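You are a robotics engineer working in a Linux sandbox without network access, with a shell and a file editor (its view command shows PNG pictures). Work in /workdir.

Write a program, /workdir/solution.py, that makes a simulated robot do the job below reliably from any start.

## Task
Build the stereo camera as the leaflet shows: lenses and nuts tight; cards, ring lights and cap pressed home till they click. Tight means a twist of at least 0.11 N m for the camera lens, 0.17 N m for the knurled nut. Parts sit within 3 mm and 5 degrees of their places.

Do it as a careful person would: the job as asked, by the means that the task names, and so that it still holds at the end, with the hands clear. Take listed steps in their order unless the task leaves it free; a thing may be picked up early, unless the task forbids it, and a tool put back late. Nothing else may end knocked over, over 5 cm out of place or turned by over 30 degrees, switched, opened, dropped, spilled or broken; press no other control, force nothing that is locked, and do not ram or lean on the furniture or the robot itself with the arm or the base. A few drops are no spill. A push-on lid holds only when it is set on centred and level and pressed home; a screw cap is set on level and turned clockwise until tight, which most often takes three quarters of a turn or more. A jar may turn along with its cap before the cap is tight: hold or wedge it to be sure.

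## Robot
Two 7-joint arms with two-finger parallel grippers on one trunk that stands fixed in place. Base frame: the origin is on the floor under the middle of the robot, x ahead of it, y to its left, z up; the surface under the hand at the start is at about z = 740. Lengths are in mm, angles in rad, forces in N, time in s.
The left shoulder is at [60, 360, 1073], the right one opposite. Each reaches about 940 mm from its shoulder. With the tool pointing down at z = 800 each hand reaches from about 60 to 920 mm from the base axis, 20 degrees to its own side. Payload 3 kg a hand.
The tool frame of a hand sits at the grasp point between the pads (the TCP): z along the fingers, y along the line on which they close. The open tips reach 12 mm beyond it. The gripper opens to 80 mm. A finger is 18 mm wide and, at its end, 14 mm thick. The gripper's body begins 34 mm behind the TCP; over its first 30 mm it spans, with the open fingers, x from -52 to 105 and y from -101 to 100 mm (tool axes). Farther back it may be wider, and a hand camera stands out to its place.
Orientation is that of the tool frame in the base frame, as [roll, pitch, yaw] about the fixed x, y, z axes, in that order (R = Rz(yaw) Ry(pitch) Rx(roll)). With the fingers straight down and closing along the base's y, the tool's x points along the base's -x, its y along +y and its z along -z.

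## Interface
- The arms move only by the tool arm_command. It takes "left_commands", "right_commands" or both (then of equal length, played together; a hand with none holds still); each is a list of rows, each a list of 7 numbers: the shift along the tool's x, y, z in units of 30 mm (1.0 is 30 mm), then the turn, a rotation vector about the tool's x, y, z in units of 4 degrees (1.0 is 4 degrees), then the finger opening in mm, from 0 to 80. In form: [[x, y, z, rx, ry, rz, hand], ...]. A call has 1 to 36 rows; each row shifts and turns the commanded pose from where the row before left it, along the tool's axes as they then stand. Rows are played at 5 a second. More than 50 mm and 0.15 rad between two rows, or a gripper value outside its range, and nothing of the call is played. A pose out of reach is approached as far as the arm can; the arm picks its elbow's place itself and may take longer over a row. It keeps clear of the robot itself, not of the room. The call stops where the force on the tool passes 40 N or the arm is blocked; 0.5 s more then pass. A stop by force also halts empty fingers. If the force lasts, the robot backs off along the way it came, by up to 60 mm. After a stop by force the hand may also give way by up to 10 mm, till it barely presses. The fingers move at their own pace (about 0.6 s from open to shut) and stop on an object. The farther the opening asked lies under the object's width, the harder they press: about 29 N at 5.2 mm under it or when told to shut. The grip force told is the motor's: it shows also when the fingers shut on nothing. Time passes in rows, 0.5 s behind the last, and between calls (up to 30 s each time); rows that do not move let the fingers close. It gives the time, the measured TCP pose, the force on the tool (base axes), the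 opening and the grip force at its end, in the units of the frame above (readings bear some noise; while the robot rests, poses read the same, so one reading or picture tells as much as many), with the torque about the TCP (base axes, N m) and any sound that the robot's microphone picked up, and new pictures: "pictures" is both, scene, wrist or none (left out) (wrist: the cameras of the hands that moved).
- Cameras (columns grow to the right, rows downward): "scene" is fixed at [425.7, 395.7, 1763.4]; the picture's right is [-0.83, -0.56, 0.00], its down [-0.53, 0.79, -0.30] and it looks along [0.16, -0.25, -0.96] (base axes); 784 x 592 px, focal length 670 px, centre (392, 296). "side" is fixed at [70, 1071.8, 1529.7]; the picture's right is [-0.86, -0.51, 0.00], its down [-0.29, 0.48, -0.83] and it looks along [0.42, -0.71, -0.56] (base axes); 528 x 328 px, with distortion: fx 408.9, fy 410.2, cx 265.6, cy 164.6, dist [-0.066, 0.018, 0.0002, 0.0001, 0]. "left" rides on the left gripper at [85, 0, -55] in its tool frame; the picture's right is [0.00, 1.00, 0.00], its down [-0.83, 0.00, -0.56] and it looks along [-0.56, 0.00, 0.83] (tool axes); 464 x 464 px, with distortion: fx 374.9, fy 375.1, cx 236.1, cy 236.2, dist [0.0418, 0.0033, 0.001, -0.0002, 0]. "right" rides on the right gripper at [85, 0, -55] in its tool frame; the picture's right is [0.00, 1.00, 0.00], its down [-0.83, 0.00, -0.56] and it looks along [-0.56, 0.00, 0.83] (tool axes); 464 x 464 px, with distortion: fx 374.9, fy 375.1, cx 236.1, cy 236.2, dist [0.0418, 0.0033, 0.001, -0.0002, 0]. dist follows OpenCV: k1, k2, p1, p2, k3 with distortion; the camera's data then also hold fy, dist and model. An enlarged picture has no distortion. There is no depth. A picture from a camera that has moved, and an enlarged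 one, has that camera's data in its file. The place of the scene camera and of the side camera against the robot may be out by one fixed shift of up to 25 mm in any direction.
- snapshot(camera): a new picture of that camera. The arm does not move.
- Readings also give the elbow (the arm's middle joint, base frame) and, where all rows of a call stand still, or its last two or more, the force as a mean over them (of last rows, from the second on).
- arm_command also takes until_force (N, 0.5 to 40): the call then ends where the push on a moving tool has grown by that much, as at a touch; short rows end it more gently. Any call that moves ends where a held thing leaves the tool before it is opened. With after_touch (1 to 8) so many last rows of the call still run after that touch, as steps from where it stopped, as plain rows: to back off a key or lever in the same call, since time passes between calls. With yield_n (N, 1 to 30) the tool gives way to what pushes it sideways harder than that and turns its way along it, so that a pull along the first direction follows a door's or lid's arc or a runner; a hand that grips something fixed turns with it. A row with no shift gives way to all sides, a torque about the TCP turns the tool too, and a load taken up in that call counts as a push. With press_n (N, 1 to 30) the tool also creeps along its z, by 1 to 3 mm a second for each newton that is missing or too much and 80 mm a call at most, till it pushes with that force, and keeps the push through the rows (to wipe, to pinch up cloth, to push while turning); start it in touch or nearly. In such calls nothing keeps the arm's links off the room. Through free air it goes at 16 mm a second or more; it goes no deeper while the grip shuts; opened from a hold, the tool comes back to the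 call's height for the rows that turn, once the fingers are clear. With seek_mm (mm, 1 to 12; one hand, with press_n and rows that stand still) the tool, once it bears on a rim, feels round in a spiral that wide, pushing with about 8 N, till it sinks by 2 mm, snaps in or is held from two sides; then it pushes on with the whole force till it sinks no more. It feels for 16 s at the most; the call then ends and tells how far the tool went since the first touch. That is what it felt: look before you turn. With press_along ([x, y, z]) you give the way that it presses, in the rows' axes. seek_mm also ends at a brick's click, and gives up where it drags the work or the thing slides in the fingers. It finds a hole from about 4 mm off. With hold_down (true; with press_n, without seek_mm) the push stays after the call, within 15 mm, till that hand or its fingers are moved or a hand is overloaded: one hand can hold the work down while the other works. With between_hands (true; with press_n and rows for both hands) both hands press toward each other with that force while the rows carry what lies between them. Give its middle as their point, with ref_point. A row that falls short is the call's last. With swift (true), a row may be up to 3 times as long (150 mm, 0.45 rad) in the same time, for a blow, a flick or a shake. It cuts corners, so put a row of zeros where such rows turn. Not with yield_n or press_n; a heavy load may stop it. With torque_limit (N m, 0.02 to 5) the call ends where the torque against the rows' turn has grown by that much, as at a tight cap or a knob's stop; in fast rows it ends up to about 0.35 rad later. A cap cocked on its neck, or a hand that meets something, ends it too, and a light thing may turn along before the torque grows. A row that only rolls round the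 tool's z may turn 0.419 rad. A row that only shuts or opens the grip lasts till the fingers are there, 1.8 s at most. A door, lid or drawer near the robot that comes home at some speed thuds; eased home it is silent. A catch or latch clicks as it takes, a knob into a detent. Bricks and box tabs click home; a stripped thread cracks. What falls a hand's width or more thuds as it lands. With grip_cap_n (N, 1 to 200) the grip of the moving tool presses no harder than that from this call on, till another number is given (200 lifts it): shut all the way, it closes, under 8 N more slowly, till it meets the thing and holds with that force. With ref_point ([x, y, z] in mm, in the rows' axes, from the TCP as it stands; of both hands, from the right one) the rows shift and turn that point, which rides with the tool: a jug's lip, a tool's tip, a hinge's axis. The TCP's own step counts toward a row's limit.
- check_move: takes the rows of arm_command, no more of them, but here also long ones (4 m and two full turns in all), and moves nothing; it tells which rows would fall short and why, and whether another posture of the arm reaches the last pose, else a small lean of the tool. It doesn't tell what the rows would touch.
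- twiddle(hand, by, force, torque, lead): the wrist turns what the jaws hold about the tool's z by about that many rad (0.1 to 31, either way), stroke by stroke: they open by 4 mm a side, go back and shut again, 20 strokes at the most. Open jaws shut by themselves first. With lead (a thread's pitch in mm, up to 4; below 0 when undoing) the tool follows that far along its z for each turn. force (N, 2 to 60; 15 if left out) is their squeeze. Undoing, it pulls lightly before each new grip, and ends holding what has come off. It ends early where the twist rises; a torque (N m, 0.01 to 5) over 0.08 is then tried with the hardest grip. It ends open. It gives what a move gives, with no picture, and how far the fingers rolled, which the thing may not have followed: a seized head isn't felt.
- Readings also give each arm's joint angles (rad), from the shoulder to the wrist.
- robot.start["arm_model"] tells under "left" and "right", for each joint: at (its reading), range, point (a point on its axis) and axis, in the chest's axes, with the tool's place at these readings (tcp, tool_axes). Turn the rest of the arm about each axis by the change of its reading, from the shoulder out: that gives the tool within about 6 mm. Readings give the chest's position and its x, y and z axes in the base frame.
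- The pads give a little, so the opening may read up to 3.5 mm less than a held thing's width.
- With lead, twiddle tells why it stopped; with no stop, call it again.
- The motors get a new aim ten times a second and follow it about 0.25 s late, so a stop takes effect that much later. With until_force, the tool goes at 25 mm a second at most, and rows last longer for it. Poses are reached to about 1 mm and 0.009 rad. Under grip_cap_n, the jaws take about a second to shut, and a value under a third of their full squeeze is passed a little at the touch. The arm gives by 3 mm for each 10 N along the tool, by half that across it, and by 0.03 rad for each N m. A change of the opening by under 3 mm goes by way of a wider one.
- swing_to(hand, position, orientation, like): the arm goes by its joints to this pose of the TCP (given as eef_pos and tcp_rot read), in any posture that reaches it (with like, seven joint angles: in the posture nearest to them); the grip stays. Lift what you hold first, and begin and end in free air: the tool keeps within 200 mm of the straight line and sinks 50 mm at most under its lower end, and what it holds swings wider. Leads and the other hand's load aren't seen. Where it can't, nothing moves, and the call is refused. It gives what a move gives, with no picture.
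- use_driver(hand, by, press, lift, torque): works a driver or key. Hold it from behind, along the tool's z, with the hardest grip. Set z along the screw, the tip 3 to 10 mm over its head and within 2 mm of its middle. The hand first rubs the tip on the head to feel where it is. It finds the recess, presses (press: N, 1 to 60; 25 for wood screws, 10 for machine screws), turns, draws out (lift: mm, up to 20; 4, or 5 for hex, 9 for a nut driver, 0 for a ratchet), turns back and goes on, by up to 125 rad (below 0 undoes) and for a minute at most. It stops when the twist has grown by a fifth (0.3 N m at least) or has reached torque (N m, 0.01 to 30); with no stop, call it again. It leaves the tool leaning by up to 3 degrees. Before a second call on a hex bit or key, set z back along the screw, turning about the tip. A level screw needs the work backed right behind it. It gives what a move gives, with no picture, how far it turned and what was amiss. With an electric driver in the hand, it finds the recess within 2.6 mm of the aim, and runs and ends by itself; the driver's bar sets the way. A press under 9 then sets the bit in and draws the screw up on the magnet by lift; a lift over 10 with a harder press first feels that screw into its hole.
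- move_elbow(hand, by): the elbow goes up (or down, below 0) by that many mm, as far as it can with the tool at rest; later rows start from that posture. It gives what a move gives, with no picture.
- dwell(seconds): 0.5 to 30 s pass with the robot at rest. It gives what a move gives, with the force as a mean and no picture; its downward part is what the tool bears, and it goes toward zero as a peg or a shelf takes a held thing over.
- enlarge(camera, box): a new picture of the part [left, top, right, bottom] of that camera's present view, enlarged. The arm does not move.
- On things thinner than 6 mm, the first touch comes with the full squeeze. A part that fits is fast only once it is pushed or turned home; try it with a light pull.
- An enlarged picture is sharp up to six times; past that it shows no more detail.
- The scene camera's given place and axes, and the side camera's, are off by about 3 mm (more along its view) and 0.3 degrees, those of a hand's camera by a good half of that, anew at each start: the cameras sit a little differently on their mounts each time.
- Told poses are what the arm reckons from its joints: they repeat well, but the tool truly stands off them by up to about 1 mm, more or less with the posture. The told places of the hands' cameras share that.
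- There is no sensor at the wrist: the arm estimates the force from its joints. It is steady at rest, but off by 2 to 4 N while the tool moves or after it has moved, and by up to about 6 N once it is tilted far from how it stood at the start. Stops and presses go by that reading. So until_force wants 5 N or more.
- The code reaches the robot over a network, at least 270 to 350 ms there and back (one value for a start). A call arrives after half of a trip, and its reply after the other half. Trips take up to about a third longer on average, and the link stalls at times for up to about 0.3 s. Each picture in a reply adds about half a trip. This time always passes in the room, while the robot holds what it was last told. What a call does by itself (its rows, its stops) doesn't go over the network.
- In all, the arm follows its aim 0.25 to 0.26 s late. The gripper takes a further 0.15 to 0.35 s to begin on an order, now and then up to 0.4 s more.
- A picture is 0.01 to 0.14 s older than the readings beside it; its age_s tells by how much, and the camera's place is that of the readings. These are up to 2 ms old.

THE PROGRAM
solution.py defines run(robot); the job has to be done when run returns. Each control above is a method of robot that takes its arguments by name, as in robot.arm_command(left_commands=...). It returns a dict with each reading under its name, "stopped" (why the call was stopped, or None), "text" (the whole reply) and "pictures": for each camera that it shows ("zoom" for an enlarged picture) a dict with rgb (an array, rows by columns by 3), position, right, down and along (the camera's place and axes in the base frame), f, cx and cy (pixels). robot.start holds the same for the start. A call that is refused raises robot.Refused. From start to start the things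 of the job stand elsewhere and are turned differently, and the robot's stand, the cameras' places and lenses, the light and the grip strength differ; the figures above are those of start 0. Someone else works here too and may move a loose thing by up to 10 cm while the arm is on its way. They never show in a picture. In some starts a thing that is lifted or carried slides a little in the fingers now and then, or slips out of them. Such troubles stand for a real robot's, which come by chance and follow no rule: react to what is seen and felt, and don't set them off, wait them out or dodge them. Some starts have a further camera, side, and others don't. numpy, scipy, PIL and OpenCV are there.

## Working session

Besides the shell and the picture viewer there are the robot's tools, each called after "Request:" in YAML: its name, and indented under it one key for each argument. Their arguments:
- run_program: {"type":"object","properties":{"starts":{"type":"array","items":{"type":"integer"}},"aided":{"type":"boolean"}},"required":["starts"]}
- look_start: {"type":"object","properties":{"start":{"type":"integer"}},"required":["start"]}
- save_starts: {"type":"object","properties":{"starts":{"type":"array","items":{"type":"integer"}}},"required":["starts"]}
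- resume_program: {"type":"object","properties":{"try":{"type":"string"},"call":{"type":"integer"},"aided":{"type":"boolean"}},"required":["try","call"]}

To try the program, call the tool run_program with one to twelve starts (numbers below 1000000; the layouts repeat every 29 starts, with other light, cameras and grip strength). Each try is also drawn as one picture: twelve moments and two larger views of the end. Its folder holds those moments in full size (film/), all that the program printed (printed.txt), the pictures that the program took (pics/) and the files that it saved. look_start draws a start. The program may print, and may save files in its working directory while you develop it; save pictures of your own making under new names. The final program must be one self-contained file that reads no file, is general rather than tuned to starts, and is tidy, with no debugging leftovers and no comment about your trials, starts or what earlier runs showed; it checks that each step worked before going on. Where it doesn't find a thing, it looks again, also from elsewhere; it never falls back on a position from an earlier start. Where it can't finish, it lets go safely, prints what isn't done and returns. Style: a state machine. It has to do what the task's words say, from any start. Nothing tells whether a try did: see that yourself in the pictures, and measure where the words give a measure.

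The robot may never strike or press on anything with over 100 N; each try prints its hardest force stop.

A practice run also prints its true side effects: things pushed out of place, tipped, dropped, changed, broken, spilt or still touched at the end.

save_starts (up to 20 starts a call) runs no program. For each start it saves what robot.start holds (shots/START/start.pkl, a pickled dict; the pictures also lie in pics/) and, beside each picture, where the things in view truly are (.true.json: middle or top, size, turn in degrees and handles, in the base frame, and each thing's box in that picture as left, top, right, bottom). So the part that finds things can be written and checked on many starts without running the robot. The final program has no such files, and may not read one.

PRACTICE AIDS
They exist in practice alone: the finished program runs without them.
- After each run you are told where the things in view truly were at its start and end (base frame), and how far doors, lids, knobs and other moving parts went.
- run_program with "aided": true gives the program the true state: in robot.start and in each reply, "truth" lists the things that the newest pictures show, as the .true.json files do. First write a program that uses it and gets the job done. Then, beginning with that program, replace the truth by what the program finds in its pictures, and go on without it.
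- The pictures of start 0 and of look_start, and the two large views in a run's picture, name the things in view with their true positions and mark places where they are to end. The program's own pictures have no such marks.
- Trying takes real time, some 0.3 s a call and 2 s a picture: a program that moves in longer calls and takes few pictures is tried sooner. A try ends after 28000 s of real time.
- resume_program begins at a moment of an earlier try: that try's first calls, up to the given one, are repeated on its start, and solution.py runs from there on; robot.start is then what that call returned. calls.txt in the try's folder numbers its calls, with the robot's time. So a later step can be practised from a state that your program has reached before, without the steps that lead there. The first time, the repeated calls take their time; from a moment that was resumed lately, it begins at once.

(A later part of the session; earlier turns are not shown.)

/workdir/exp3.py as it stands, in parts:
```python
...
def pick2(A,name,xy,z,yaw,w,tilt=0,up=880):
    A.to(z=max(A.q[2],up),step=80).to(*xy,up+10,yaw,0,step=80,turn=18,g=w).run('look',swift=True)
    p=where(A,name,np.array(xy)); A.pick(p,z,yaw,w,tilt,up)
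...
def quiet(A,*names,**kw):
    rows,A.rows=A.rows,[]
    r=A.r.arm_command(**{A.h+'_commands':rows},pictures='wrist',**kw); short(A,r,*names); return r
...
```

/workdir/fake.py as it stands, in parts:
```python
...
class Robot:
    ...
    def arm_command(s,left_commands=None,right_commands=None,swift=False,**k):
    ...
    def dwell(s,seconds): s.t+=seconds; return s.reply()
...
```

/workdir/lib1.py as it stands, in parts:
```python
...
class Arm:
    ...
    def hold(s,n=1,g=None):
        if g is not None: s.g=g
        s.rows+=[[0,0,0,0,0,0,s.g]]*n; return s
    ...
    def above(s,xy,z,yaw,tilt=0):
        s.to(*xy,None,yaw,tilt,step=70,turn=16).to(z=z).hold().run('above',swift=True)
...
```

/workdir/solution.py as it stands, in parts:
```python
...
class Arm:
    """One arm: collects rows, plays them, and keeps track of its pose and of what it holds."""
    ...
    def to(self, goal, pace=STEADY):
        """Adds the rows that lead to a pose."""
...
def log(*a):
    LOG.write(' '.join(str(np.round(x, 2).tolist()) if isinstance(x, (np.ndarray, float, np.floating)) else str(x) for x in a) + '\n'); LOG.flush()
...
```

```bash
cd /workdir && sed -n 72,112p runs/012_start0/solution.py | cut -c1-220; for s in 0 58 87 116 145; do echo "--- $s"; grep -A70 "^cap 5\|^cap 10" runs/012_start$s/log.txt | grep -v "^back" | sed -e 's/F \[[^]]*\]//' -e "s/('base', \[[^]]*\], /b/" -e "s/(' nut', \[[^]]*\], /n/" | cut -c1-100 | awk 'NR<=36' | awk '{printf "%s |", $0; if (NR%2==0) print ""}'; done 2>&1 | head -90
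```

```text
def run(robot):
    v={494:0,464:1,481:2,557:3,542:4,493:5}[int(robot.start['left_eef_pos'][0])]
    L=Arm(robot,'left'); R=Arm(robot,'right')
    if v in (5,1):
        pick2(L,'cube',(592,382),765,59,46); L.above(U(75),792,BY-90); L.to(z=770,step=3).run('touch',until_force=6); L.rel(46); L.to(450,500,1000).run()
        pick2(R,'camera lens',(605,-233),766,0,46); R.above(U(75),826,170); R.to(z=805,step=3).run('touch',until_force=6)
        names=('camera lens','base')
        for i in range(6):
            R.to(yaw=-70,turn=20,z=R.q[2]-.3); quiet(R,*names,grip_cap_n=4 if i>2 else 200)
            R.hold(1,38).to(yaw=170,turn=23).hold().hold(1,0).hold(2).run('back',grip_cap_n=4 if i>1 else 200)
        if v==5: tighten(R,90,38,names,caps=(4,8,14,200,200))
        else:
            R.hold(1,38).to(yaw=60,turn=23).hold().run('back',grip_cap_n=200)
            for tq in (.11,.15,.2,.3,.45,.7):
                r=robot.twiddle(hand='right',by=.6,force=15,torque=tq,lead=.75); R.show('twiddle %g'%tq,r); log(r['text'][-400:]); R.tr(*names)
        return
    pick2(L,'hood',(774,221),804,67,72,up=905); L.above(U(0),836,BY); L.to(z=810,step=4).run('touch',until_force=8); L.rel(72,900)
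    if v==3:
        L.to(450,500,1000).run()
        pick2(R,'filter',(702,-49),756,0,50); R.above(U(-75),860,0); R.to(z=835,step=3).run('touch',until_force=6); R.rel(50); R.tr('filter','hood')
        pick2(R,'light',(491,-152),753,0,70); R.above(U(-75),870,0); robot.enlarge(camera='right',box=[126,200,346,420]); R.to(z=830,step=3).run('touch',until_force=6); R.tr('light')
        for i in range(9):
            r=R.to(z=R.q[2]-1.5).hold(2).run('step')
            if r['right_mean force'][2]>30: break
        R.rel(70,900); R.tr('light','hood','filter')
        pick2(R,'cap',(646,-2),754,0,46); R.above(U(0),865,0); robot.enlarge(camera='right',box=[126,200,346,420]); R.to(z=830,step=3).run('touch',until_force=6); R.tr('cap')
        for i in range(9):
            r=R.to(z=R.q[2]-1.5).hold(2).run('step')
            if r['right_mean force'][2]>30: break
        R.rel(46,900); R.tr('cap','hood'); return
    tilt=-27; mid=BY-180; names=('nut','base')
    pick2(L,'nut',(572,481),755,-90,40,tilt)
    L.above(U(141)+[.5,0],800,mid+40,tilt)
    L.to(z=770,step=3).run('touch',until_force=6); L.tr('nut')
    L.to(yaw=mid-40).run('turn',press_n=4); L.tr('nut')
    z0=L.q[2]
    if v==0:
        for k in range(10):
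            for i in range(3):
                L.hold(1,32).to(yaw=mid+40,z=max(L.q[2]-0.22,z0-6),turn=21).hold(1,23).to(yaw=mid-40,turn=21).hold()
            quiet(L,*names,swift=True)
--- 0
--- 58
--- 87
--- 116
--- 145
```

```bash
cd /workdir && sed -n 112,125p runs/012_start0/solution.py | cut -c1-220; for s in 0 58 116; do echo "--- $s"; grep -v "^back\|^look\|^over\|^picked\|^above\|truth" runs/012_start$s/log.txt | tail -22 | sed -e 's/F \[[^]]*\]//' -e "s/('base', \[[^]]*\], /b/" -e "s/(' nut', \[[^]]*\], /n/" | cut -c1-100 | awk '{printf "%s |", $0; if (NR%2==0) print ""}'; done 2>&1 | head -90
```

```text
            quiet(L,*names,swift=True)
        tighten(L,mid+30,32,names,caps=(4,8,14,200,200)); return
    for i in range(2):
        L.hold(1,32).to(yaw=mid+40,turn=21).hold(1,0).to(yaw=mid-40,turn=21).hold()
    quiet(L,*names,swift=True)
    L.hold(1,31).to(yaw=mid,z=z0-4).hold(); quiet(L,*names)
    c=L.q[:2].copy(); e=down(mid)[:2,0]; y=down(mid)[:2,1]; c=c+e*2
    half=7
    for k in range(12):
        side=3+((1.0,1.6)[k%2] if v==2 else (0.6,2.2)[k%2]); log('side',side)
        for i in range(3):
            n=(8,16)[v==4]
            L.to(*(c+e*half+y*side),step=99).to(*(c-e*half+y*side),step=n).hold().to(*(c-e*half-y*side),step=99).to(*(c+e*half-y*side),step=n).hold()
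            if i==0: quiet(L,*names)
--- 0
    180.0 yaw -100.8 z 776.4 Tz -0.15  w 24.4 13.2 [b89.0), n147.0)] [] |    181.7 yaw -109.0 z 776.1 Tz -0.13  w 23.9 12.7 [b89.0), n147.0)] [] |
    183.2 yaw -117.1 z 776.4 Tz 0.12  w 24.4 13.0 [b88.0), n146.0)] [] |cap 200 |
    188.8 yaw -61.1 z 776.2 Tz 0.03  w 24.2 29.2 [b89.0), n146.0)] [] |    190.4 yaw -69.0 z 776.2 Tz -0.16  w 24.2 29.2 [b89.0), n143.0)] [] |
    192.0 yaw -77.2 z 776.1 Tz -0.25  w 23.7 28.7 [b89.0), n143.0)] [] |    193.7 yaw -84.7 z 776.3 Tz 0.2  w 23.7 28.7 [b89.0), n140.0)] [] |
    195.3 yaw -92.6 z 776.3 Tz 0.13  w 23.7 29.4 [b89.0), n134.0)] [] |    196.8 yaw -100.6 z 776.0 Tz 0.12  w 23.7 28.4 [b88.0), n129.0)] [] |
    198.5 yaw -108.8 z 776.1 Tz 0.07  w 24.2 29.4 [b88.0), n128.0)] [] |    200.1 yaw -116.8 z 776.1 Tz -0.1  w 24.2 28.7 [b88.0), n128.0)] [] |
cap 200 |    205.4 yaw -61.0 z 776.1 Tz 0.14  w 23.7 28.7 [b89.0), n128.0)] [] |
    207.0 yaw -68.5 z 776.1 Tz 0.27  w 23.7 29.1 [b89.0), n128.0)] [] |    208.6 yaw -76.8 z 776.1 Tz 0.11  w 23.9 29.1 [b89.0), n128.0)] [] |
    210.2 yaw -84.9 z 776.1 Tz 0.0  w 24.2 28.9 [b88.0), n128.0)] [] |    211.8 yaw -93.2 z 776.1 Tz -0.25  w 23.7 29.0 [b89.0), n128.0)] [] |
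    213.5 yaw -100.6 z 776.1 Tz 0.19  w 23.7 29.2 [b88.0), n128.0)] [] |    215.1 yaw -108.8 z 776.2 Tz 0.05  w 24.2 29.4 [b88.0), n127.0)] [] |
    216.7 yaw -116.9 z 776.2 Tz -0.15  w 24.2 29.0 [b88.0), n127.0)] [] |    218.4 yaw -117.1 z 776.2 Tz -0.26  w 32.2 0.1 [b88.0), n127.0)] [] |
--- 58
    139.2 yaw -101.1 z 772.3 Tz -0.1  w 24.8 8.0 [b89.0), n46.0)] [] |    140.9 yaw -109.5 z 772.4 Tz -0.02  w 24.8 8.1 [b89.0), n38.0)] [] |
    142.6 yaw -117.0 z 772.3 Tz 0.07  w 24.8 8.2 [b89.0), n30.0)] [] |cap 14 |
    148.7 yaw -61.1 z 772.4 Tz -0.24  w 24.8 13.3 [b89.0), n30.0)] [] |    150.3 yaw -69.0 z 772.4 Tz -0.23  w 24.8 13.0 [b89.0), n22.0)] [] |
    152.0 yaw -77.2 z 772.3 Tz -0.04  w 24.8 13.1 [b89.0), n14.0)] [] |    153.7 yaw -85.4 z 772.3 Tz -0.1  w 24.8 13.1 [b89.0), n6.0)] [] |
    155.3 yaw -93.2 z 772.3 Tz -0.1  w 24.8 13.8 [b89.0), n-2.0)] [] |    157.0 yaw -101.1 z 772.4 Tz -0.12  w 24.8 12.8 [b89.0), n-9.0)] [] |
    158.7 yaw -109.3 z 772.3 Tz -0.15  w 24.8 13.1 [b89.0), n-18.0)] [] |    160.3 yaw -117.0 z 772.3 Tz -0.16  w 24.8 13.5 [b89.0), n-25.0)] [] |
cap 200 |    166.1 yaw -61.0 z 772.4 Tz -0.22  w 24.2 34.7 [b89.0), n-25.0)] [] |
    167.7 yaw -69.1 z 772.4 Tz -0.16  w 24.2 34.9 [b89.0), n-33.0)] [] |    169.4 yaw -77.0 z 772.4 Tz -0.21  w 24.2 35.1 [b89.0), n-41.0)] [] |
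    171.1 yaw -84.9 z 772.4 Tz -0.11  w 24.2 35.6 [b89.0), n-49.0)] [] |    172.7 yaw -92.9 z 772.4 Tz -0.06  w 24.2 35.0 [b89.0), n-56.0)] [] |
    174.6 yaw -101.2 z 772.4 Tz -0.06  w 24.2 35.3 [b89.0), n-65.0)] [] |    176.3 yaw -109.1 z 772.4 Tz -0.17  w 24.2 35.1 [b89.0), n-72.0)] [] |
    177.9 yaw -117.3 z 772.4 Tz -0.11  w 24.2 34.8 [b89.0), n-80.0)] [] |    179.6 yaw -117.4 z 772.5 Tz -0.07  w 32.0 0.0 [b89.0), n-80.0)] [] |
--- 116
    120.9 yaw -101.4 z 772.1 Tz 0.09  w 24.2 8.2 [b89.0), n-26.0)] [] |    122.4 yaw -109.3 z 772.1 Tz -0.03  w 24.2 8.3 [b89.0), n-34.0)] [] |
    123.9 yaw -117.3 z 772.1 Tz 0.09  w 24.2 7.9 [b89.0), n-42.0)] [] |cap 14 |
    130.7 yaw -61.0 z 772.2 Tz -0.06  w 24.2 11.9 [b89.0), n-42.0)] [] |    132.2 yaw -69.1 z 772.2 Tz 0.09  w 24.2 11.2 [b89.0), n-50.0)] [] |
    133.8 yaw -77.0 z 772.2 Tz -0.05  w 24.2 11.4 [b89.0), n-58.0)] [] |    135.3 yaw -85.3 z 772.2 Tz -0.01  w 24.2 11.5 [b89.0), n-67.0)] [] |
    136.9 yaw -93.2 z 772.2 Tz 0.04  w 24.2 11.2 [b89.0), n-75.0)] [] |    138.4 yaw -101.1 z 772.2 Tz 0.03  w 24.2 11.0 [b89.0), n-83.0)] [] |
    140.6 yaw -109.3 z 772.2 Tz -0.05  w 24.2 12.1 [b89.0), n-91.0)] [] |    142.2 yaw -117.3 z 772.2 Tz 0.05  w 24.2 12.6 [b89.0), n-99.0)] [] |
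cap 200 |    147.8 yaw -61.2 z 772.2 Tz -0.03  w 24.2 40.3 [b89.0), n-100.0)] [] |
    149.3 yaw -69.0 z 772.2 Tz -0.03  w 24.0 41.3 [b89.0), n-108.0)] [] |    150.8 yaw -77.0 z 772.1 Tz -0.1  w 24.0 40.8 [b89.0), n-116.0)] [] |
    152.4 yaw -84.9 z 772.1 Tz 0.01  w 24.0 41.3 [b89.0), n-124.0)] [] |    153.9 yaw -93.1 z 772.1 Tz 0.04  w 24.0 40.9 [b89.0), n-132.0)] [] |
    155.5 yaw -101.3 z 772.1 Tz -0.02  w 24.0 41.7 [b89.0), n-141.0)] [] |    157.0 yaw -109.1 z 772.1 Tz -0.06  w 24.0 40.9 [b89.0), n-148.0)] [] |
    158.6 yaw -116.8 z 772.1 Tz 0.12  w 24.0 40.9 [b89.0), n-156.0)] [] |    159.9 yaw -117.3 z 772.1 Tz 0.02  w 31.9 0.1 [b89.0), n-157.0)] [] |
```

```bash
cd /workdir && cat exp_common.py | cut -c1-250; head -3 exp3.py; grep -h "picked" runs/012_start{0,29,58,87,116,145}/log.txt | cut -c1-140 | awk 'NR%2==1'
```

```text
def show(tag,r,h):
    print(tag,'t',r['t'],r[h+'_eef_pos'],'F',r.get(h+'_mean force',r[h+'_wrist_force']),'T',r[h+'_wrist_torque'],'w',r[h+'_grip_width'],r[h+'_grip_force'],
      [l for l in r['text'].split('\n') if not l.startswith(('left_','right_','chest','t:','left joints','right joints'))])
BASE=np.array([559,181.]); BY=88.8
def U(u): return BASE+u*np.array([np.cos(np.radians(BY)),np.sin(np.radians(BY))])
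def settle(b,h,p,R,n=2):
    r=b.go(h,[(p,R,None)],hold=2); show('  settle',r,h); return r
def pick(b,h,xy,z,yaw,w,up=870,close=0):
    p0,R0=b.pose(h); R=down(yaw)
    b.go(h,[([p0[0],p0[1],max(p0[2],up)],R0,None),([*xy,up],R,w),([*xy,z+30],R,w)],hold=1)
    r=b.go(h,[([*xy,z],R,w)],step=10,hold=1); show('at grasp',r,h)
    r=b.go(h,[([*xy,z],R,close)],hold=5); show('grasped',r,h)
    r=b.go(h,[([*xy,z+20],R,None)],step=5); show('lifted',r,h)
    r=b.go(h,[([*xy,up],R,None)],hold=2); show('up',r,h)
    b.r.enlarge(camera=h,box=[126,240,346,460])
def side(b,h,o,yaw=0):
    p=np.array([500,0,900.]); b.go(h,[(p,down(yaw),None)],hold=1)
    R=down(90 if o=='right' else -90,-56); cam=np.array([500,-220 if o=='right' else 220,885.])
    if np.linalg.norm(b.pose(o)[0]-(cam-R@np.array([85,0,-55.])))>3: b.go(o,[(cam-R@np.array([85,0,-55.]),R,80)],hold=2)
    b.r.enlarge(camera=o,box=[166,166,306,306])
def above(b,h,xy,z,yaw,up=880):
    p0,R0=b.pose(h); R=down(yaw)
    b.go(h,[([p0[0],p0[1],max(p0[2],up)],R0,None),([*xy,max(p0[2],up)],R,None),([*xy,z],R,None)],hold=2)
    settle(b,h,[*xy,z],R)
def rel(b,h,w,up=880):
    p,R=b.pose(h); r=b.go(h,[(p,R,w)],hold=3); show('released',r,h); b.go(h,[([p[0],p[1],up],R,None)],hold=1)
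def where(A,name,xy):
    r=A.r.snapshot(camera=A.h)
    c=[t for t in r['truth'] if name in t['name']]
picked 8 t 7.1 [773.8, 221.7, 905.6] 66.9 F [-1.6, -0.9, -1.6] T [0.2, -0.08, 0.19] w 53.8 29.3 q567 [0.002, 0.995, 1.36] []
picked 9 t 7.2 [591.5, 381.8, 879.8] 59.0 F [-3.9, 1.9, 0.1] T [-0.3, -0.38, 0.18] w 29.4 42.1 q567 [-0.007, 0.602, 0.993] []
picked 8 t 7.0 [774.2, 221.8, 905.3] 66.8 F [0.7, 0.4, -1.1] T [-0.03, 0.03, 0.05] w 54.0 34.6 q567 [0.014, 0.993, 1.349] []
picked 8 t 7.0 [774.3, 221.5, 904.8] 66.8 F [-1.0, -1.4, -1.6] T [0.22, -0.06, -0.14] w 53.9 26.2 q567 [0.012, 0.993, 1.351] []
picked 9 t 36.1 [492.0, -151.8, 880.2] -0.1 F [-1.5, -1.1, -0.3] T [-0.01, -0.28, -0.11] w 53.4 25.7 q567 [-0.03, 0.539, 0.471] []
picked 8 t 6.8 [773.5, 220.9, 905.2] 67.1 F [-0.5, -0.4, -2.6] T [0.09, -0.16, 0.03] w 53.9 41.2 q567 [0.033, 0.991, 1.346] []
picked 9 t 7.0 [591.3, 382.3, 879.1] 58.8 F [-0.8, -1.1, -2.8] T [-0.09, 0.03, -0.18] w 29.8 25.8 q567 [0.005, 0.602, 0.983] []
```

```bash
cd /workdir && head -71 runs/013_start0/solution.py | sed -n 1,64p > /tmp/head.py && sed -n 1,48p /tmp/head.py | cut -c1-260 && tail -3 /tmp/head.py | cut -c1-100
```

```text
import numpy as np, cv2, pickle
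from scipy.spatial.transform import Rotation as Rot
LOG=open('log.txt','w')
def log(*a): LOG.write(' '.join(str(x) for x in a)+'\n'); LOG.flush()
def down(yaw=0,tilt=0):
    return Rot.from_euler('z',yaw,degrees=True).as_matrix()@np.diag([-1.,1,-1])@Rot.from_euler('y',tilt,degrees=True).as_matrix()
BASE=np.array([559,181.]); BY=88.8
def U(u): return BASE+u*np.array([np.cos(np.radians(BY)),np.sin(np.radians(BY))])
class Arm:
    def __init__(s,robot,h):
        s.r=robot; s.h=h; s.q=np.array([*robot.start[h+'_eef_pos'],0,0.]); s.g=80; s.rows=[]
    def to(s,x=None,y=None,z=None,yaw=None,tilt=None,step=48,turn=8.4,g=None):
        if g is not None: s.g=g
        q=np.array([a if b is None else b for a,b in zip(s.q,(x,y,z,yaw,tilt))]); a=s.q
        n=max(1,int(np.ceil(max(np.linalg.norm((q-a)[:3])/step,np.linalg.norm((q-a)[3:])/turn))))
        for i in range(n):
            p0=a+(q-a)*i/n; p1=a+(q-a)*(i+1)/n; R0=down(*p0[3:]); R1=down(*p1[3:])
            s.rows.append([*map(float,R0.T@(p1[:3]-p0[:3])/30),*map(float,Rot.from_matrix(R0.T@R1).as_rotvec(degrees=True)/4),s.g])
        s.q=q; return s
    def hold(s,n=1,g=None):
        if g is not None: s.g=g
        s.rows+=[[0,0,0,0,0,0,s.g]]*n; return s
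    def run(s,tag='',**kw):
        rows,s.rows=s.rows,[]
        while len(rows)>36:
            s.r.arm_command(**{s.h+'_commands':rows[:36]},swift=kw.get('swift',False)); rows=rows[36:]
        if 'press_n' in kw: kw['press_along']=[float(v) for v in down(*s.q[3:]).T@[0,0,-1.]]
        r=s.r.arm_command(**{s.h+'_commands':rows},**kw); s.show(tag,r,len(rows))
        if r['stopped'] or 'press_n' in kw:
            s.q[2]=r[s.h+'_eef_pos'][2]
            if r['stopped'] and 'until_force' not in kw: s.q[3]=s.yaw(r)
        return r
    def yaw(s,r):
        y=Rot.from_euler('xyz',r[s.h+'_tcp_rot']).as_matrix()[:,1]; a=np.degrees(np.arctan2(-y[0],y[1])); return (a-s.q[3]+180)%360-180+s.q[3]
    def show(s,tag,r,n=0):
        h=s.h; log(tag,n,'t',r['t'],r[h+'_eef_pos'],round(s.yaw(r),1),'F',r.get(h+'_mean force',r[h+'_wrist_force']),'T',r[h+'_wrist_torque'],'w',r[h+'_grip_width'],r[h+'_grip_force'],'q567',r[h+'_joint angles'][4:],
          [l[:130] for l in r['text'].split('\n') if not l.startswith(('left_','right_','chest','t:','left joints','right joints'))])
    def tr(s,*names,cam=None):
        r=s.r.snapshot(camera=cam or s.h)
        log('    truth',[(t['name'][-6:],t['centre'],t['yaw'],t['tilt'],t['foot_top_z'][0]) for t in r['truth'] if any(n in t['name'] for n in names) and np.linalg.norm(np.array(t['centre'][:2])-s.q[:2])<170])
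    def torque(s,n=8):
        T=[s.r.dwell(seconds=0.5)[s.h+'_wrist_torque'][2] for i in range(n)]; log('    Tz',np.round(np.mean(T),3),np.round(np.std(T),3))
    def pick(s,xy,z,yaw,w,tilt=0,up=880):
        s.to(z=max(s.q[2],up),step=80).to(*xy,up,yaw,tilt,step=80,turn=18,g=w).to(z=z+25,step=80).run('over',swift=True)
        s.to(z=z,step=12).hold().hold(1,0).to(z=z+10).to(z=up).run('picked')
    def above(s,xy,z,yaw,tilt=0):
        s.to(*xy,None,yaw,tilt,step=70,turn=16).to(z=z).hold().run('above',swift=True)
    def rel(s,w,up=890):
    rows,A.rows=A.rows,[]
    r=A.r.arm_command(**{A.h+'_commands':rows},pictures='wrist',**kw); short(A,r,*names); return r
def tighten(A,hi,wopen,names,caps=(5,10,16,200),n=7,step=8):
```

```bash
cd /workdir && head -63 runs/013_start0/solution.py > exp_head.py && cp solution.py /tmp/solution_debug_015.py && cat exp_head.py > solution.py && cat >> solution.py <<'EOF'
def tw(A,names,**k):
    t0=A.r.dwell(seconds=.5); r=A.r.twiddle(hand=A.h,**k); A.q[3]=A.yaw(r)
    log('twiddle',k,'dt',round(r['t']-t0['t'],1),'q7',t0[A.h+'_joint angles'][6],'->',r[A.h+'_joint angles'][6],r[A.h+'_eef_pos'],'w',r[A.h+'_grip_width'],'|',r['stopped'],[l for l in r['text'].split('\n') if l.startswith(('fing','stro','heard'))],[k for k in r if not k.startswith(('left','right','chest'))]); A.tr(*names)
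    return r
def run(robot):
    v={494:0,464:1,481:2,557:3,542:4,493:5}[int(robot.start['left_eef_pos'][0])]
    L=Arm(robot,'left'); R=Arm(robot,'right'); names=('nut','base')
    if v in (1,5):
        pick2(L,'cube',(592,382),765,59,46); L.above(U(75),792,BY-90); L.to(z=770,step=3).run('touch',until_force=6); L.rel(46); L.to(450,500,1000).run()
        pick2(R,'camera lens',(605,-233),770,0,46); R.above(U(75),830,90 if v==1 else 150); R.to(z=805,step=3).run('touch',until_force=6)
        names=('camera lens','base','cube')
        if v==1: R.to(yaw=30).run('start',press_n=4); R.tr(*names)
        for i in range(3):
            r=tw(R,names,by=25,force=15,torque=0.16,lead=.75)
            if r['stopped']: break
        tw(R,names,by=.5,force=15,torque=0.2)
        R.rel(46); return
    if v==2:
        pick2(R,'camera lens',(605,-233),770,0,46); R.to(z=771).run('back')
        for yaw in (0,60,120,160,-40,-70,-100):
            R.hold(1,40).to(z=800).to(yaw=yaw).to(z=771).run('turned')
            tw(R,('camera lens',),by=.2,force=15,torque=.2)
        for by in (1,2,4,8): tw(R,('camera lens',),by=by,force=15,torque=.2)
        return
    pick2(L,'hood',(774,221),804,67,72,up=905); L.above(U(0),836,BY); L.to(z=810,step=4).run('touch',until_force=8); L.rel(72,900)
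    tilt=-26; mid=BY-180
    pick2(L,'nut',(572,481),757,-90,40,tilt)
    L.above(U(141)+[.5,0],800,mid+38,tilt)
    L.to(z=770,step=3).run('touch',until_force=6); L.tr('nut')
    L.to(yaw=mid-38).run('turn',press_n=4); L.tr('nut')
    z0=778.5
    def fix(r): L.q[2]=r['left_eef_pos'][2]
    for k in range(7):
        for i in range(3):
            L.hold(1,32).to(yaw=mid+38,z=z0,turn=20).hold(1,22.2).to(yaw=mid-38,turn=20).hold()
        L.hold(1,32); fix(quiet(L,*names,swift=True))
    def test(limit,cap,turn):
        L.hold(1,32).to(yaw=mid+38,z=z0,turn=20).hold(); r=L.r.arm_command(left_commands=L.rows,swift=True); L.rows=[]
        L.hold(1,0).hold(); r=L.r.arm_command(left_commands=L.rows,grip_cap_n=cap); L.rows=[]
        L.to(yaw=mid-38,turn=turn).hold(); log('limit',limit,'cap',cap,'turn',turn); r=quiet(L,*names,torque_limit=limit); log('      ',r['stopped'] and r['stopped'][:60])
        L.q[3]=L.yaw(r); L.q[2]=r['left_eef_pos'][2] if r['stopped'] else z0+.19
    for limit in (.06,.08,.1,.12,.14,.1,.12,.14,.2,.3,.3): test(limit,29,8)
    for turn in (8,4):
        for limit in (.1,.13,.16,.19,.22,.26): test(limit,29,turn)
    for limit in (.2,.25,.3,.35): test(limit,200,4)
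    L.rel(32)
EOF
python -m py_compile solution.py
```

```text
(no output)
```

Request:
run_program:
  starts: [0,29,58,87,116,145]
  aided: true

```text
start 0: the program ran to its end; ended at 282 s after 105 calls; force stops 0; side effects: none; picture: runs/016_start0/film.png
truly, at the start (base frame, mm): camera base middle [559.0, 181.0, 752.0], turned 89.0 degrees; camera cube middle [592.0, 382.0, 759.0], turned 149.0 degrees; camera cube middle [844.0, 499.0, 759.0], turned -112.0 degrees; pattern projector middle [831.0, 428.0, 771.0], turned -128.0 degrees; camera hood middle [774.0, 221.0, 782.0], turned -113.0 degrees; lens filter middle [802.0, -45.0, 747.0], turned -93.0 degrees; lens filter middle [702.0, -49.0, 747.0], turned 156.0 degrees; image card middle [725.0, 410.0, 769.0], turned -90.0 degrees; power card middle [725.0, 470.0, 769.0], turned -90.0 degrees; camera lens middle [605.0, -233.0, 755.0], turned -65.0 degrees; camera lens middle [752.0, -197.0, 755.0], turned 3.0 degrees; knurled nut middle [572.0, 481.0, 748.0], turned 138.0 degrees; ring light middle [538.0, -28.0, 749.0], turned -76.0 degrees; knurled nut middle [659.0, 308.0, 748.0], turned -15.0 degrees; ring light middle [491.0, -152.0, 749.0], turned -33.0 degrees; projector cap middle [646.0, -2.0, 747.0], turned 78.0 degrees
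truly, at the end (base frame, mm): camera base middle [550.0, 177.0, 752.0], turned 87.0 degrees; camera cube middle [592.0, 382.0, 759.0], turned 149.0 degrees; camera cube middle [844.0, 499.0, 759.0], turned -112.0 degrees; pattern projector middle [831.0, 428.0, 771.0], turned -128.0 degrees; camera hood middle [752.0, 171.0, 782.0], turned -111.0 degrees; lens filter middle [802.0, -45.0, 747.0], turned -93.0 degrees; lens filter middle [702.0, -49.0, 747.0], turned 156.0 degrees; image card middle [725.0, 410.0, 769.0], turned -90.0 degrees; power card middle [725.0, 470.0, 769.0], turned -90.0 degrees; camera lens middle [605.0, -233.0, 755.0], turned -65.0 degrees; camera lens middle [752.0, -197.0, 755.0], turned 3.0 degrees; knurled nut middle [558.0, 317.0, 765.0], turned 173.0 degrees; ring light middle [538.0, -28.0, 749.0], turned -76.0 degrees; knurled nut middle [659.0, 308.0, 748.0], turned -15.0 degrees; ring light middle [491.0, -152.0, 749.0], turned -33.0 degrees; projector cap middle [646.0, -2.0, 747.0], turned 78.0 degrees

start 29: the program ran to its end; ended at 146 s after 26 calls; force stops 0; side effects: none; picture: runs/016_start29/film.png
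truly, at the start (base frame, mm): camera base middle [559.0, 181.0, 752.0], turned 89.0 degrees; camera cube middle [592.0, 382.0, 759.0], turned 149.0 degrees; camera cube middle [844.0, 499.0, 759.0], turned -112.0 degrees; pattern projector middle [831.0, 428.0, 771.0], turned -128.0 degrees; camera hood middle [774.0, 221.0, 782.0], turned -113.0 degrees; lens filter middle [802.0, -45.0, 747.0], turned -93.0 degrees; lens filter middle [702.0, -49.0, 747.0], turned 156.0 degrees; image card middle [725.0, 410.0, 769.0], turned -90.0 degrees; power card middle [725.0, 470.0, 769.0], turned -90.0 degrees; camera lens middle [605.0, -233.0, 755.0], turned -65.0 degrees; camera lens middle [752.0, -197.0, 755.0], turned 3.0 degrees; knurled nut middle [572.0, 481.0, 748.0], turned 138.0 degrees; ring light middle [538.0, -28.0, 749.0], turned -76.0 degrees; knurled nut middle [659.0, 308.0, 748.0], turned -15.0 degrees; ring light middle [491.0, -152.0, 749.0], turned -33.0 degrees; projector cap middle [646.0, -2.0, 747.0], turned 78.0 degrees
truly, at the end (base frame, mm): camera base middle [559.0, 181.0, 752.0], turned 89.0 degrees; camera cube middle [561.0, 256.0, 771.0], turned 89.0 degrees; camera cube middle [844.0, 499.0, 759.0], turned -112.0 degrees; pattern projector middle [831.0, 428.0, 771.0], turned -128.0 degrees; camera hood middle [774.0, 221.0, 782.0], turned -113.0 degrees; lens filter middle [802.0, -45.0, 747.0], turned -93.0 degrees; lens filter middle [702.0, -49.0, 747.0], turned 156.0 degrees; image card middle [725.0, 410.0, 769.0], turned -90.0 degrees; power card middle [725.0, 470.0, 769.0], turned -90.0 degrees; camera lens middle [561.0, 256.0, 801.0], turned 25.0 degrees; camera lens middle [752.0, -197.0, 755.0], turned 3.0 degrees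; knurled nut middle [572.0, 481.0, 748.0], turned 138.0 degrees; ring light middle [538.0, -28.0, 749.0], turned -76.0 degrees; knurled nut middle [659.0, 308.0, 748.0], turned -15.0 degrees; ring light middle [491.0, -152.0, 749.0], turned -33.0 degrees; projector cap middle [646.0, -2.0, 747.0], turned 78.0 degrees

start 58: the program ran to its end; ended at 196 s after 45 calls; force stops 0; side effects: none; picture: runs/016_start58/film.png
truly, at the start (base frame, mm): camera base middle [559.0, 181.0, 752.0], turned 89.0 degrees; camera cube middle [592.0, 382.0, 759.0], turned 149.0 degrees; camera cube middle [844.0, 499.0, 759.0], turned -112.0 degrees; pattern projector middle [831.0, 428.0, 771.0], turned -128.0 degrees; camera hood middle [774.0, 222.0, 782.0], turned -113.0 degrees; lens filter middle [802.0, -45.0, 747.0], turned -93.0 degrees; lens filter middle [702.0, -49.0, 747.0], turned 156.0 degrees; image card middle [725.0, 410.0, 769.0], turned -90.0 degrees; power card middle [725.0, 470.0, 769.0], turned -90.0 degrees; camera lens middle [605.0, -233.0, 755.0], turned -65.0 degrees; camera lens middle [752.0, -197.0, 755.0], turned 3.0 degrees; knurled nut middle [572.0, 481.0, 748.0], turned 138.0 degrees; ring light middle [538.0, -28.0, 749.0], turned -76.0 degrees; knurled nut middle [658.0, 309.0, 748.0], turned -15.0 degrees; ring light middle [491.0, -152.0, 749.0], turned -33.0 degrees; projector cap middle [646.0, -2.0, 747.0], turned 78.0 degrees
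truly, at the end (base frame, mm): camera base middle [559.0, 181.0, 752.0], turned 89.0 degrees; camera cube middle [592.0, 382.0, 759.0], turned 149.0 degrees; camera cube middle [844.0, 499.0, 759.0], turned -112.0 degrees; pattern projector middle [831.0, 428.0, 771.0], turned -128.0 degrees; camera hood middle [774.0, 222.0, 782.0], turned -113.0 degrees; lens filter middle [802.0, -45.0, 747.0], turned -93.0 degrees; lens filter middle [702.0, -49.0, 747.0], turned 156.0 degrees; image card middle [725.0, 410.0, 769.0], turned -90.0 degrees; power card middle [725.0, 470.0, 769.0], turned -90.0 degrees; camera lens middle [604.0, -234.0, 755.0], turned 73.0 degrees; camera lens middle [752.0, -197.0, 755.0], turned 3.0 degrees; knurled nut middle [572.0, 481.0, 748.0], turned 138.0 degrees; ring light middle [538.0, -28.0, 749.0], turned -76.0 degrees; knurled nut middle [658.0, 309.0, 748.0], turned -15.0 degrees; ring light middle [491.0, -152.0, 749.0], turned -33.0 degrees; projector cap middle [646.0, -2.0, 747.0], turned 78.0 degrees

start 87: the program ran to its end; ended at 298 s after 105 calls; force stops 0; side effects: none; picture: runs/016_start87/film.png
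truly, at the start (base frame, mm): camera base middle [559.0, 181.0, 752.0], turned 89.0 degrees; camera cube middle [592.0, 382.0, 759.0], turned 149.0 degrees; camera cube middle [844.0, 499.0, 759.0], turned -112.0 degrees; pattern projector middle [831.0, 428.0, 771.0], turned -128.0 degrees; camera hood middle [774.0, 221.0, 782.0], turned -113.0 degrees; lens filter middle [802.0, -45.0, 747.0], turned -93.0 degrees; lens filter middle [702.0, -49.0, 747.0], turned 156.0 degrees; image card middle [725.0, 410.0, 769.0], turned -90.0 degrees; power card middle [725.0, 470.0, 769.0], turned -90.0 degrees; camera lens middle [605.0, -233.0, 755.0], turned -65.0 degrees; camera lens middle [752.0, -197.0, 755.0], turned 3.0 degrees; knurled nut middle [572.0, 481.0, 748.0], turned 138.0 degrees; ring light middle [538.0, -28.0, 749.0], turned -76.0 degrees; knurled nut middle [659.0, 308.0, 748.0], turned -15.0 degrees; ring light middle [491.0, -152.0, 749.0], turned -33.0 degrees; projector cap middle [646.0, -2.0, 747.0], turned 78.0 degrees
truly, at the end (base frame, mm): camera base middle [557.0, 181.0, 752.0], turned 89.0 degrees; camera cube middle [592.0, 382.0, 759.0], turned 149.0 degrees; camera cube middle [844.0, 499.0, 759.0], turned -112.0 degrees; pattern projector middle [831.0, 428.0, 771.0], turned -128.0 degrees; camera hood middle [557.0, 182.0, 794.0], turned -91.0 degrees; lens filter middle [802.0, -45.0, 747.0], turned -93.0 degrees; lens filter middle [702.0, -49.0, 747.0], turned 156.0 degrees; image card middle [725.0, 410.0, 769.0], turned -90.0 degrees; power card middle [725.0, 470.0, 769.0], turned -90.0 degrees; camera lens middle [605.0, -233.0, 755.0], turned -65.0 degrees; camera lens middle [752.0, -197.0, 755.0], turned 3.0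 degrees; knurled nut middle [559.0, 321.0, 765.0], turned 125.0 degrees; ring light middle [538.0, -28.0, 749.0], turned -76.0 degrees; knurled nut middle [659.0, 308.0, 748.0], turned -15.0 degrees; ring light middle [491.0, -152.0, 749.0], turned -33.0 degrees; projector cap middle [646.0, -2.0, 747.0], turned 78.0 degrees

start 116: the program ran to its end; ended at 321 s after 105 calls; force stops 0; side effects: none; picture: runs/016_start116/film.png
truly, at the start (base frame, mm): camera base middle [559.0, 181.0, 752.0], turned 89.0 degrees; camera cube middle [592.0, 382.0, 759.0], turned 149.0 degrees; camera cube middle [844.0, 499.0, 759.0], turned -112.0 degrees; pattern projector middle [831.0, 428.0, 771.0], turned -128.0 degrees; camera hood middle [774.0, 221.0, 782.0], turned -113.0 degrees; lens filter middle [802.0, -45.0, 747.0], turned -93.0 degrees; lens filter middle [702.0, -49.0, 747.0], turned 156.0 degrees; image card middle [725.0, 410.0, 769.0], turned -90.0 degrees; power card middle [725.0, 470.0, 769.0], turned -90.0 degrees; camera lens middle [605.0, -233.0, 755.0], turned -65.0 degrees; camera lens middle [752.0, -197.0, 755.0], turned 3.0 degrees; knurled nut middle [572.0, 481.0, 748.0], turned 138.0 degrees; ring light middle [538.0, -28.0, 749.0], turned -76.0 degrees; knurled nut middle [659.0, 308.0, 748.0], turned -15.0 degrees; ring light middle [491.0, -152.0, 749.0], turned -33.0 degrees; projector cap middle [646.0, -2.0, 747.0], turned 78.0 degrees
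truly, at the end (base frame, mm): camera base middle [563.0, 145.0, 752.0], turned 81.0 degrees; camera cube middle [592.0, 382.0, 759.0], turned 149.0 degrees; camera cube middle [844.0, 499.0, 759.0], turned -112.0 degrees; pattern projector middle [831.0, 428.0, 771.0], turned -128.0 degrees; camera hood middle [727.0, 247.0, 767.0], turned -108.0 degrees; lens filter middle [802.0, -45.0, 747.0], turned -93.0 degrees; lens filter middle [702.0, -49.0, 747.0], turned 156.0 degrees; image card middle [725.0, 410.0, 769.0], turned -90.0 degrees; power card middle [725.0, 470.0, 769.0], turned -90.0 degrees; camera lens middle [605.0, -233.0, 755.0], turned -65.0 degrees; camera lens middle [752.0, -197.0, 755.0], turned 3.0 degrees; knurled nut middle [584.0, 284.0, 765.0], turned 167.0 degrees; ring light middle [536.0, -39.0, 749.0], turned -79.0 degrees; knurled nut middle [659.0, 308.0, 748.0], turned -15.0 degrees; ring light middle [491.0, -152.0, 749.0], turned -33.0 degrees; projector cap middle [646.0, -2.0, 747.0], turned 78.0 degrees

start 145: the program ran to its end; ended at 123 s after 21 calls; force stops 0; side effects: none; picture: runs/016_start145/film.png
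truly, at the start (base frame, mm): camera base middle [559.0, 181.0, 752.0], turned 89.0 degrees; camera cube middle [592.0, 382.0, 759.0], turned 149.0 degrees; camera cube middle [844.0, 499.0, 759.0], turned -112.0 degrees; pattern projector middle [831.0, 428.0, 771.0], turned -128.0 degrees; camera hood middle [774.0, 221.0, 782.0], turned -113.0 degrees; lens filter middle [802.0, -45.0, 747.0], turned -93.0 degrees; lens filter middle [702.0, -49.0, 747.0], turned 156.0 degrees; image card middle [725.0, 410.0, 769.0], turned -90.0 degrees; power card middle [725.0, 470.0, 769.0], turned -90.0 degrees; camera lens middle [605.0, -233.0, 755.0], turned -65.0 degrees; camera lens middle [752.0, -197.0, 755.0], turned 3.0 degrees; knurled nut middle [572.0, 481.0, 748.0], turned 138.0 degrees; ring light middle [538.0, -28.0, 749.0], turned -76.0 degrees; knurled nut middle [659.0, 308.0, 748.0], turned -15.0 degrees; ring light middle [491.0, -152.0, 749.0], turned -33.0 degrees; projector cap middle [646.0, -2.0, 747.0], turned 78.0 degrees
truly, at the end (base frame, mm): camera base middle [559.0, 181.0, 752.0], turned 89.0 degrees; camera cube middle [561.0, 256.0, 771.0], turned 90.0 degrees; camera cube middle [844.0, 499.0, 759.0], turned -112.0 degrees; pattern projector middle [831.0, 428.0, 771.0], turned -128.0 degrees; camera hood middle [774.0, 221.0, 782.0], turned -113.0 degrees; lens filter middle [802.0, -45.0, 747.0], turned -93.0 degrees; lens filter middle [702.0, -49.0, 747.0], turned 156.0 degrees; image card middle [725.0, 410.0, 769.0], turned -90.0 degrees; power card middle [725.0, 470.0, 769.0], turned -90.0 degrees; camera lens middle [561.0, 256.0, 801.0], turned 86.0 degrees; camera lens middle [752.0, -197.0, 755.0], turned 3.0 degrees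; knurled nut middle [572.0, 481.0, 748.0], turned 138.0 degrees; ring light middle [538.0, -28.0, 749.0], turned -76.0 degrees; knurled nut middle [659.0, 308.0, 748.0], turned -15.0 degrees; ring light middle [491.0, -152.0, 749.0], turned -33.0 degrees; projector cap middle [646.0, -2.0, 747.0], turned 78.0 degrees
```

```bash
cd /workdir && for s in 29 145 58; do echo "--- $s"; grep -A1 "^twiddle\|^start" runs/016_start$s/log.txt | grep -v "^--" | cut -c1-330; done; for s in 0 116; do echo "--- $s"; sed -n 1,7p runs/016_start$s/log.txt | cut -c1-150; done
```

```text
--- 29
start 8 t 31.4 [561.6, 256.5, 817.6] 29.8 F [-0.2, -1.4, 3.4] T [-0.23, -0.03, -0.13] w 28.8 42.1 q567 [-0.19, 1.133, 0.429] []
    truth [('a base', [559.0, 181.0, 752.0], 89.0, 0, 740.0), ('a cube', [561.0, 256.0, 771.0], 87.0, 0, 752.0), ('a lens', [561.0, 256.0, 803.0], -35.0, 0, 787.0)]
twiddle {'by': 25, 'force': 15, 'torque': 0.16, 'lead': 0.75} dt 66.8 q7 0.429 -> 1.749 [561.4, 256.1, 815.2] w 45.3 | None ['fingers rolled: 17.104', 'strokes: 6'] ['stopped', 'text', 't', 'fingers rolled', 'strokes', 'truth', 'pictures']
    truth [('a base', [559.0, 181.0, 752.0], 89.0, 0, 740.0), ('a cube', [561.0, 256.0, 771.0], 88.0, 0, 752.0), ('a lens', [561.0, 256.0, 801.0], 67.0, 0, 785.0)]
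twiddle {'by': 25, 'force': 15, 'torque': 0.16, 'lead': 0.75} dt 25.9 q7 1.749 -> -1.3 [560.8, 256.6, 814.7] w 45.3 | the twist at the wrist rose to the torque asked for ['fingers rolled: 0.663', 'strokes: 2'] ['stopped', 'text', 't', 'fingers rolled', 'strokes', 'truth', 'pictures']
    truth [('a base', [559.0, 181.0, 752.0], 89.0, 0, 740.0), ('a cube', [561.0, 256.0, 771.0], 88.0, 0, 752.0), ('a lens', [561.0, 256.0, 801.0], 32.0, 0, 785.0)]
twiddle {'by': 0.5, 'force': 15, 'torque': 0.2} dt 14.4 q7 -1.3 -> -1.045 [560.9, 256.9, 814.7] w 45.6 | the twist at the wrist rose to the torque asked for ['fingers rolled: 0.157', 'strokes: 2'] ['stopped', 'text', 't', 'fingers rolled', 'strokes', 'truth', 'pictures']
    truth [('a base', [559.0, 181.0, 752.0], 89.0, 0, 740.0), ('a cube', [561.0, 256.0, 771.0], 89.0, 0, 752.0), ('a lens', [561.0, 256.0, 801.0], 25.0, 0, 785.0)]
--- 145
twiddle {'by': 25, 'force': 15, 'torque': 0.16, 'lead': 0.75} dt 75.4 q7 -1.583 -> 0.614 [562.1, 255.2, 816.9] w 45.2 | the twist at the wrist rose to the torque asked for ['fingers rolled: 18.361', 'strokes: 8'] ['stopped', 'text', 't', 'fingers rolled', 'strokes', 'truth', 'pictures']
    truth [('a base', [559.0, 181.0, 752.0], 89.0, 0, 740.0), ('a cube', [561.0, 256.0, 771.0], 90.0, 0, 752.0), ('a lens', [561.0, 256.0, 801.0], 87.0, 0, 785.0)]
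twiddle {'by': 0.5, 'force': 15, 'torque': 0.2} dt 14.4 q7 0.614 -> 0.916 [561.8, 255.3, 816.7] w 45.2 | the twist at the wrist rose to the torque asked for ['fingers rolled: 0.192', 'strokes: 2'] ['stopped', 'text', 't', 'fingers rolled', 'strokes', 'truth', 'pictures']
    truth [('a base', [559.0, 181.0, 752.0], 89.0, 0, 740.0), ('a cube', [561.0, 256.0, 771.0], 90.0, 0, 752.0), ('a lens', [561.0, 256.0, 801.0], 86.0, 0, 785.0)]
--- 58
twiddle {'by': 0.2, 'force': 15, 'torque': 0.2} dt 5.8 q7 0.26 -> 0.421 [605.0, -233.0, 770.8] w 45.2 | None ['fingers rolled: 0.209', 'strokes: 1'] ['stopped', 'text', 't', 'fingers rolled', 'strokes', 'truth', 'pictures']
    truth [('a lens', [605.0, -233.0, 755.0], -76.0, 0, 740.0), ('a lens', [752.0, -197.0, 755.0], 3.0, 0, 740.0)]
twiddle {'by': 0.2, 'force': 15, 'torque': 0.2} dt 6.0 q7 -0.621 -> -0.457 [604.9, -233.2, 770.9] w 45.2 | None ['fingers rolled: 0.209', 'strokes: 1'] ['stopped', 'text', 't', 'fingers rolled', 'strokes', 'truth', 'pictures']
    truth [('a lens', [605.0, -233.0, 755.0], -88.0, 0, 740.0), ('a lens', [752.0, -197.0, 755.0], 3.0, 0, 740.0)]
twiddle {'by': 0.2, 'force': 15, 'torque': 0.2} dt 6.0 q7 -1.529 -> -1.356 [605.1, -233.2, 770.7] w 45.2 | None ['fingers rolled: 0.209', 'strokes: 1'] ['stopped', 'text', 't', 'fingers rolled', 'strokes', 'truth', 'pictures']
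    truth [('a lens', [605.0, -233.0, 755.0], -99.0, 0, 740.0), ('a lens', [752.0, -197.0, 755.0], 3.0, 0, 740.0)]
twiddle {'by': 0.2, 'force': 15, 'torque': 0.2} dt 6.1 q7 -2.129 -> -1.957 [604.3, -233.3, 770.6] w 45.0 | None ['fingers rolled: 0.209', 'strokes: 1'] ['stopped', 'text', 't', 'fingers rolled', 'strokes', 'truth', 'pictures']
    truth [('a lens', [605.0, -233.0, 755.0], -111.0, 0, 740.0), ('a lens', [752.0, -197.0, 755.0], 3.0, 0, 740.0)]
twiddle {'by': 0.2, 'force': 15, 'torque': 0.2} dt 6.2 q7 0.845 -> 1.009 [605.0, -233.3, 770.9] w 45.2 | None ['fingers rolled: 0.209', 'strokes: 1'] ['stopped', 'text', 't', 'fingers rolled', 'strokes', 'truth', 'pictures']
    truth [('a lens', [606.0, -234.0, 755.0], -122.0, 0, 740.0), ('a lens', [752.0, -197.0, 755.0], 3.0, 0, 740.0)]
twiddle {'by': 0.2, 'force': 15, 'torque': 0.2} dt 5.8 q7 1.274 -> 1.436 [604.5, -233.4, 771.0] w 45.2 | None ['fingers rolled: 0.209', 'strokes: 1'] ['stopped', 'text', 't', 'fingers rolled', 'strokes', 'truth', 'pictures']
    truth [('a lens', [604.0, -234.0, 755.0], -134.0, 0, 740.0), ('a lens', [752.0, -197.0, 755.0], 3.0, 0, 740.0)]
twiddle {'by': 0.2, 'force': 15, 'torque': 0.2} dt 6.0 q7 1.717 -> 1.888 [604.2, -233.5, 771.2] w 45.0 | None ['fingers rolled: 0.209', 'strokes: 1'] ['stopped', 'text', 't', 'fingers rolled', 'strokes', 'truth', 'pictures']
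    truth [('a lens', [604.0, -234.0, 755.0], -145.0, 0, 740.0), ('a lens', [752.0, -197.0, 755.0], 3.0, 0, 740.0)]
twiddle {'by': 1, 'force': 15, 'torque': 0.2} dt 14.8 q7 1.888 -> 1.915 [604.3, -233.5, 771.2] w 45.2 | None ['fingers rolled: 0.995', 'strokes: 1'] ['stopped', 'text', 't', 'fingers rolled', 'strokes', 'truth', 'pictures']
    truth [('a lens', [604.0, -233.0, 755.0], 157.0, 0, 740.0), ('a lens', [752.0, -197.0, 755.0], 3.0, 0, 740.0)]
twiddle {'by': 2, 'force': 15, 'torque': 0.2} dt 23.7 q7 1.915 -> 1.827 [604.4, -233.4, 770.9] w 45.2 | None ['fingers rolled: 2.007', 'strokes: 2'] ['stopped', 'text', 't', 'fingers rolled', 'strokes', 'truth', 'pictures']
    truth [('a lens', [604.0, -233.0, 755.0], 43.0, 0, 740.0), ('a lens', [752.0, -197.0, 755.0], 3.0, 0, 740.0)]
twiddle {'by': 4, 'force': 15, 'torque': 0.2} dt 29.1 q7 1.827 -> -0.101 [604.4, -234.1, 771.2] w 45.0 | None ['fingers rolled: 3.997', 'strokes: 3'] ['stopped', 'text', 't', 'fingers rolled', 'strokes', 'truth', 'pictures']
    truth [('a lens', [605.0, -234.0, 755.0], 173.0, 0, 740.0), ('a lens', [752.0, -197.0, 755.0], 3.0, 0, 740.0)]
twiddle {'by': 8, 'force': 15, 'torque': 0.2} dt 32.0 q7 -0.101 -> 1.337 [603.1, -232.4, 771.8] w 45.0 | None ['fingers rolled: 7.994', 'strokes: 4'] ['stopped', 'text', 't', 'fingers rolled', 'strokes', 'truth', 'pictures']
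    truth [('a lens', [604.0, -234.0, 755.0], 73.0, 0, 740.0), ('a lens', [752.0, -197.0, 755.0], 3.0, 0, 740.0)]
--- 0
look 6 t 1.9 [773.4, 221.2, 915.9] 67.2 F [-1.7, -1.6, 1.1] T [0.26, -0.09, 0.16] w 72.0 0.0 q567 [-0.009, 1.021, 1.37] []
over 3 t 3.9 [774.6, 220.5, 832.1] 66.9 F [-1.4, -1.0, 2.7] T [0.06, -0.1, 0.08] w 72.0 0.0 q567 [-0.007, 0.874, 1.363] []
picked 8 t 7.0 [774.6, 220.8, 883.5] 66.8 F [-1.3, -0.3, 0.7] T [0.08, -0.19, 0.19] w 0.0 21.0 q567 [0.0, 0.946, 1.36] ['stopped in row 8 (left hand):
above 6 t 9.1 [558.8, 180.5, 833.3] 88.9 F [-3.1, -0.5, 0.5] T [0.17, -0.13, -0.05] w 0.0 20.9 q567 [0.033, 0.483, 1.873] []
touch 7 t 11.3 [558.7, 180.2, 807.6] 88.8 F [-0.2, -0.5, 2.5] T [0.28, -0.02, -0.14] w 0.0 21.1 q567 [0.042, 0.431, 1.868] []
released 3 t 13.4 [559.1, 179.6, 896.8] 88.8 F [-2.4, -2.0, -0.3] T [0.38, -0.1, 0.14] w 72.0 0.0 q567 [0.021, 0.627, 1.883] []
look 11 t 16.5 [571.5, 480.1, 887.6] -90.5 F [-0.4, -0.9, 1.0] T [0.34, -0.02, 0.06] w 40.0 0.1 q567 [-0.014, 0.599, -1.803] []
--- 116
look 5 t 1.8 [773.5, 219.6, 914.8] 66.9 F [0.1, 0.6, 0.7] T [0.01, 0.06, 0.03] w 71.9 0.1 q567 [0.021, 1.018, 1.351] []
over 3 t 3.6 [775.1, 220.6, 832.0] 66.8 F [-1.7, 1.4, 0.9] T [-0.16, -0.16, -0.09] w 71.9 0.0 q567 [0.03, 0.874, 1.342] []
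picked 8 t 7.8 [773.7, 220.8, 905.0] 66.8 F [1.2, -0.1, -1.3] T [0.1, 0.07, 0.08] w 0.0 31.9 q567 [0.03, 0.988, 1.342] ['stopped in row 8 (left hand):
above 7 t 9.9 [558.6, 181.1, 835.5] 88.5 F [0.9, -0.4, -0.1] T [0.18, 0.11, -0.01] w 0.0 31.8 q567 [0.047, 0.489, 1.859] []
touch 7 t 12.1 [558.4, 180.7, 809.2] 88.5 F [0.6, 0.5, 0.4] T [0.0, 0.0, 0.09] w 0.0 31.8 q567 [0.058, 0.433, 1.852] []
released 3 t 14.1 [559.0, 181.5, 899.5] 88.5 F [0.9, 0.1, -1.0] T [0.1, -0.01, -0.02] w 71.9 0.0 q567 [0.026, 0.632, 1.871] []
look 11 t 17.4 [572.0, 481.9, 889.3] -90.2 F [-0.7, -0.5, 0.1] T [0.08, -0.08, 0.05] w 40.0 0.0 q567 [-0.005, 0.613, -1.805] []
```

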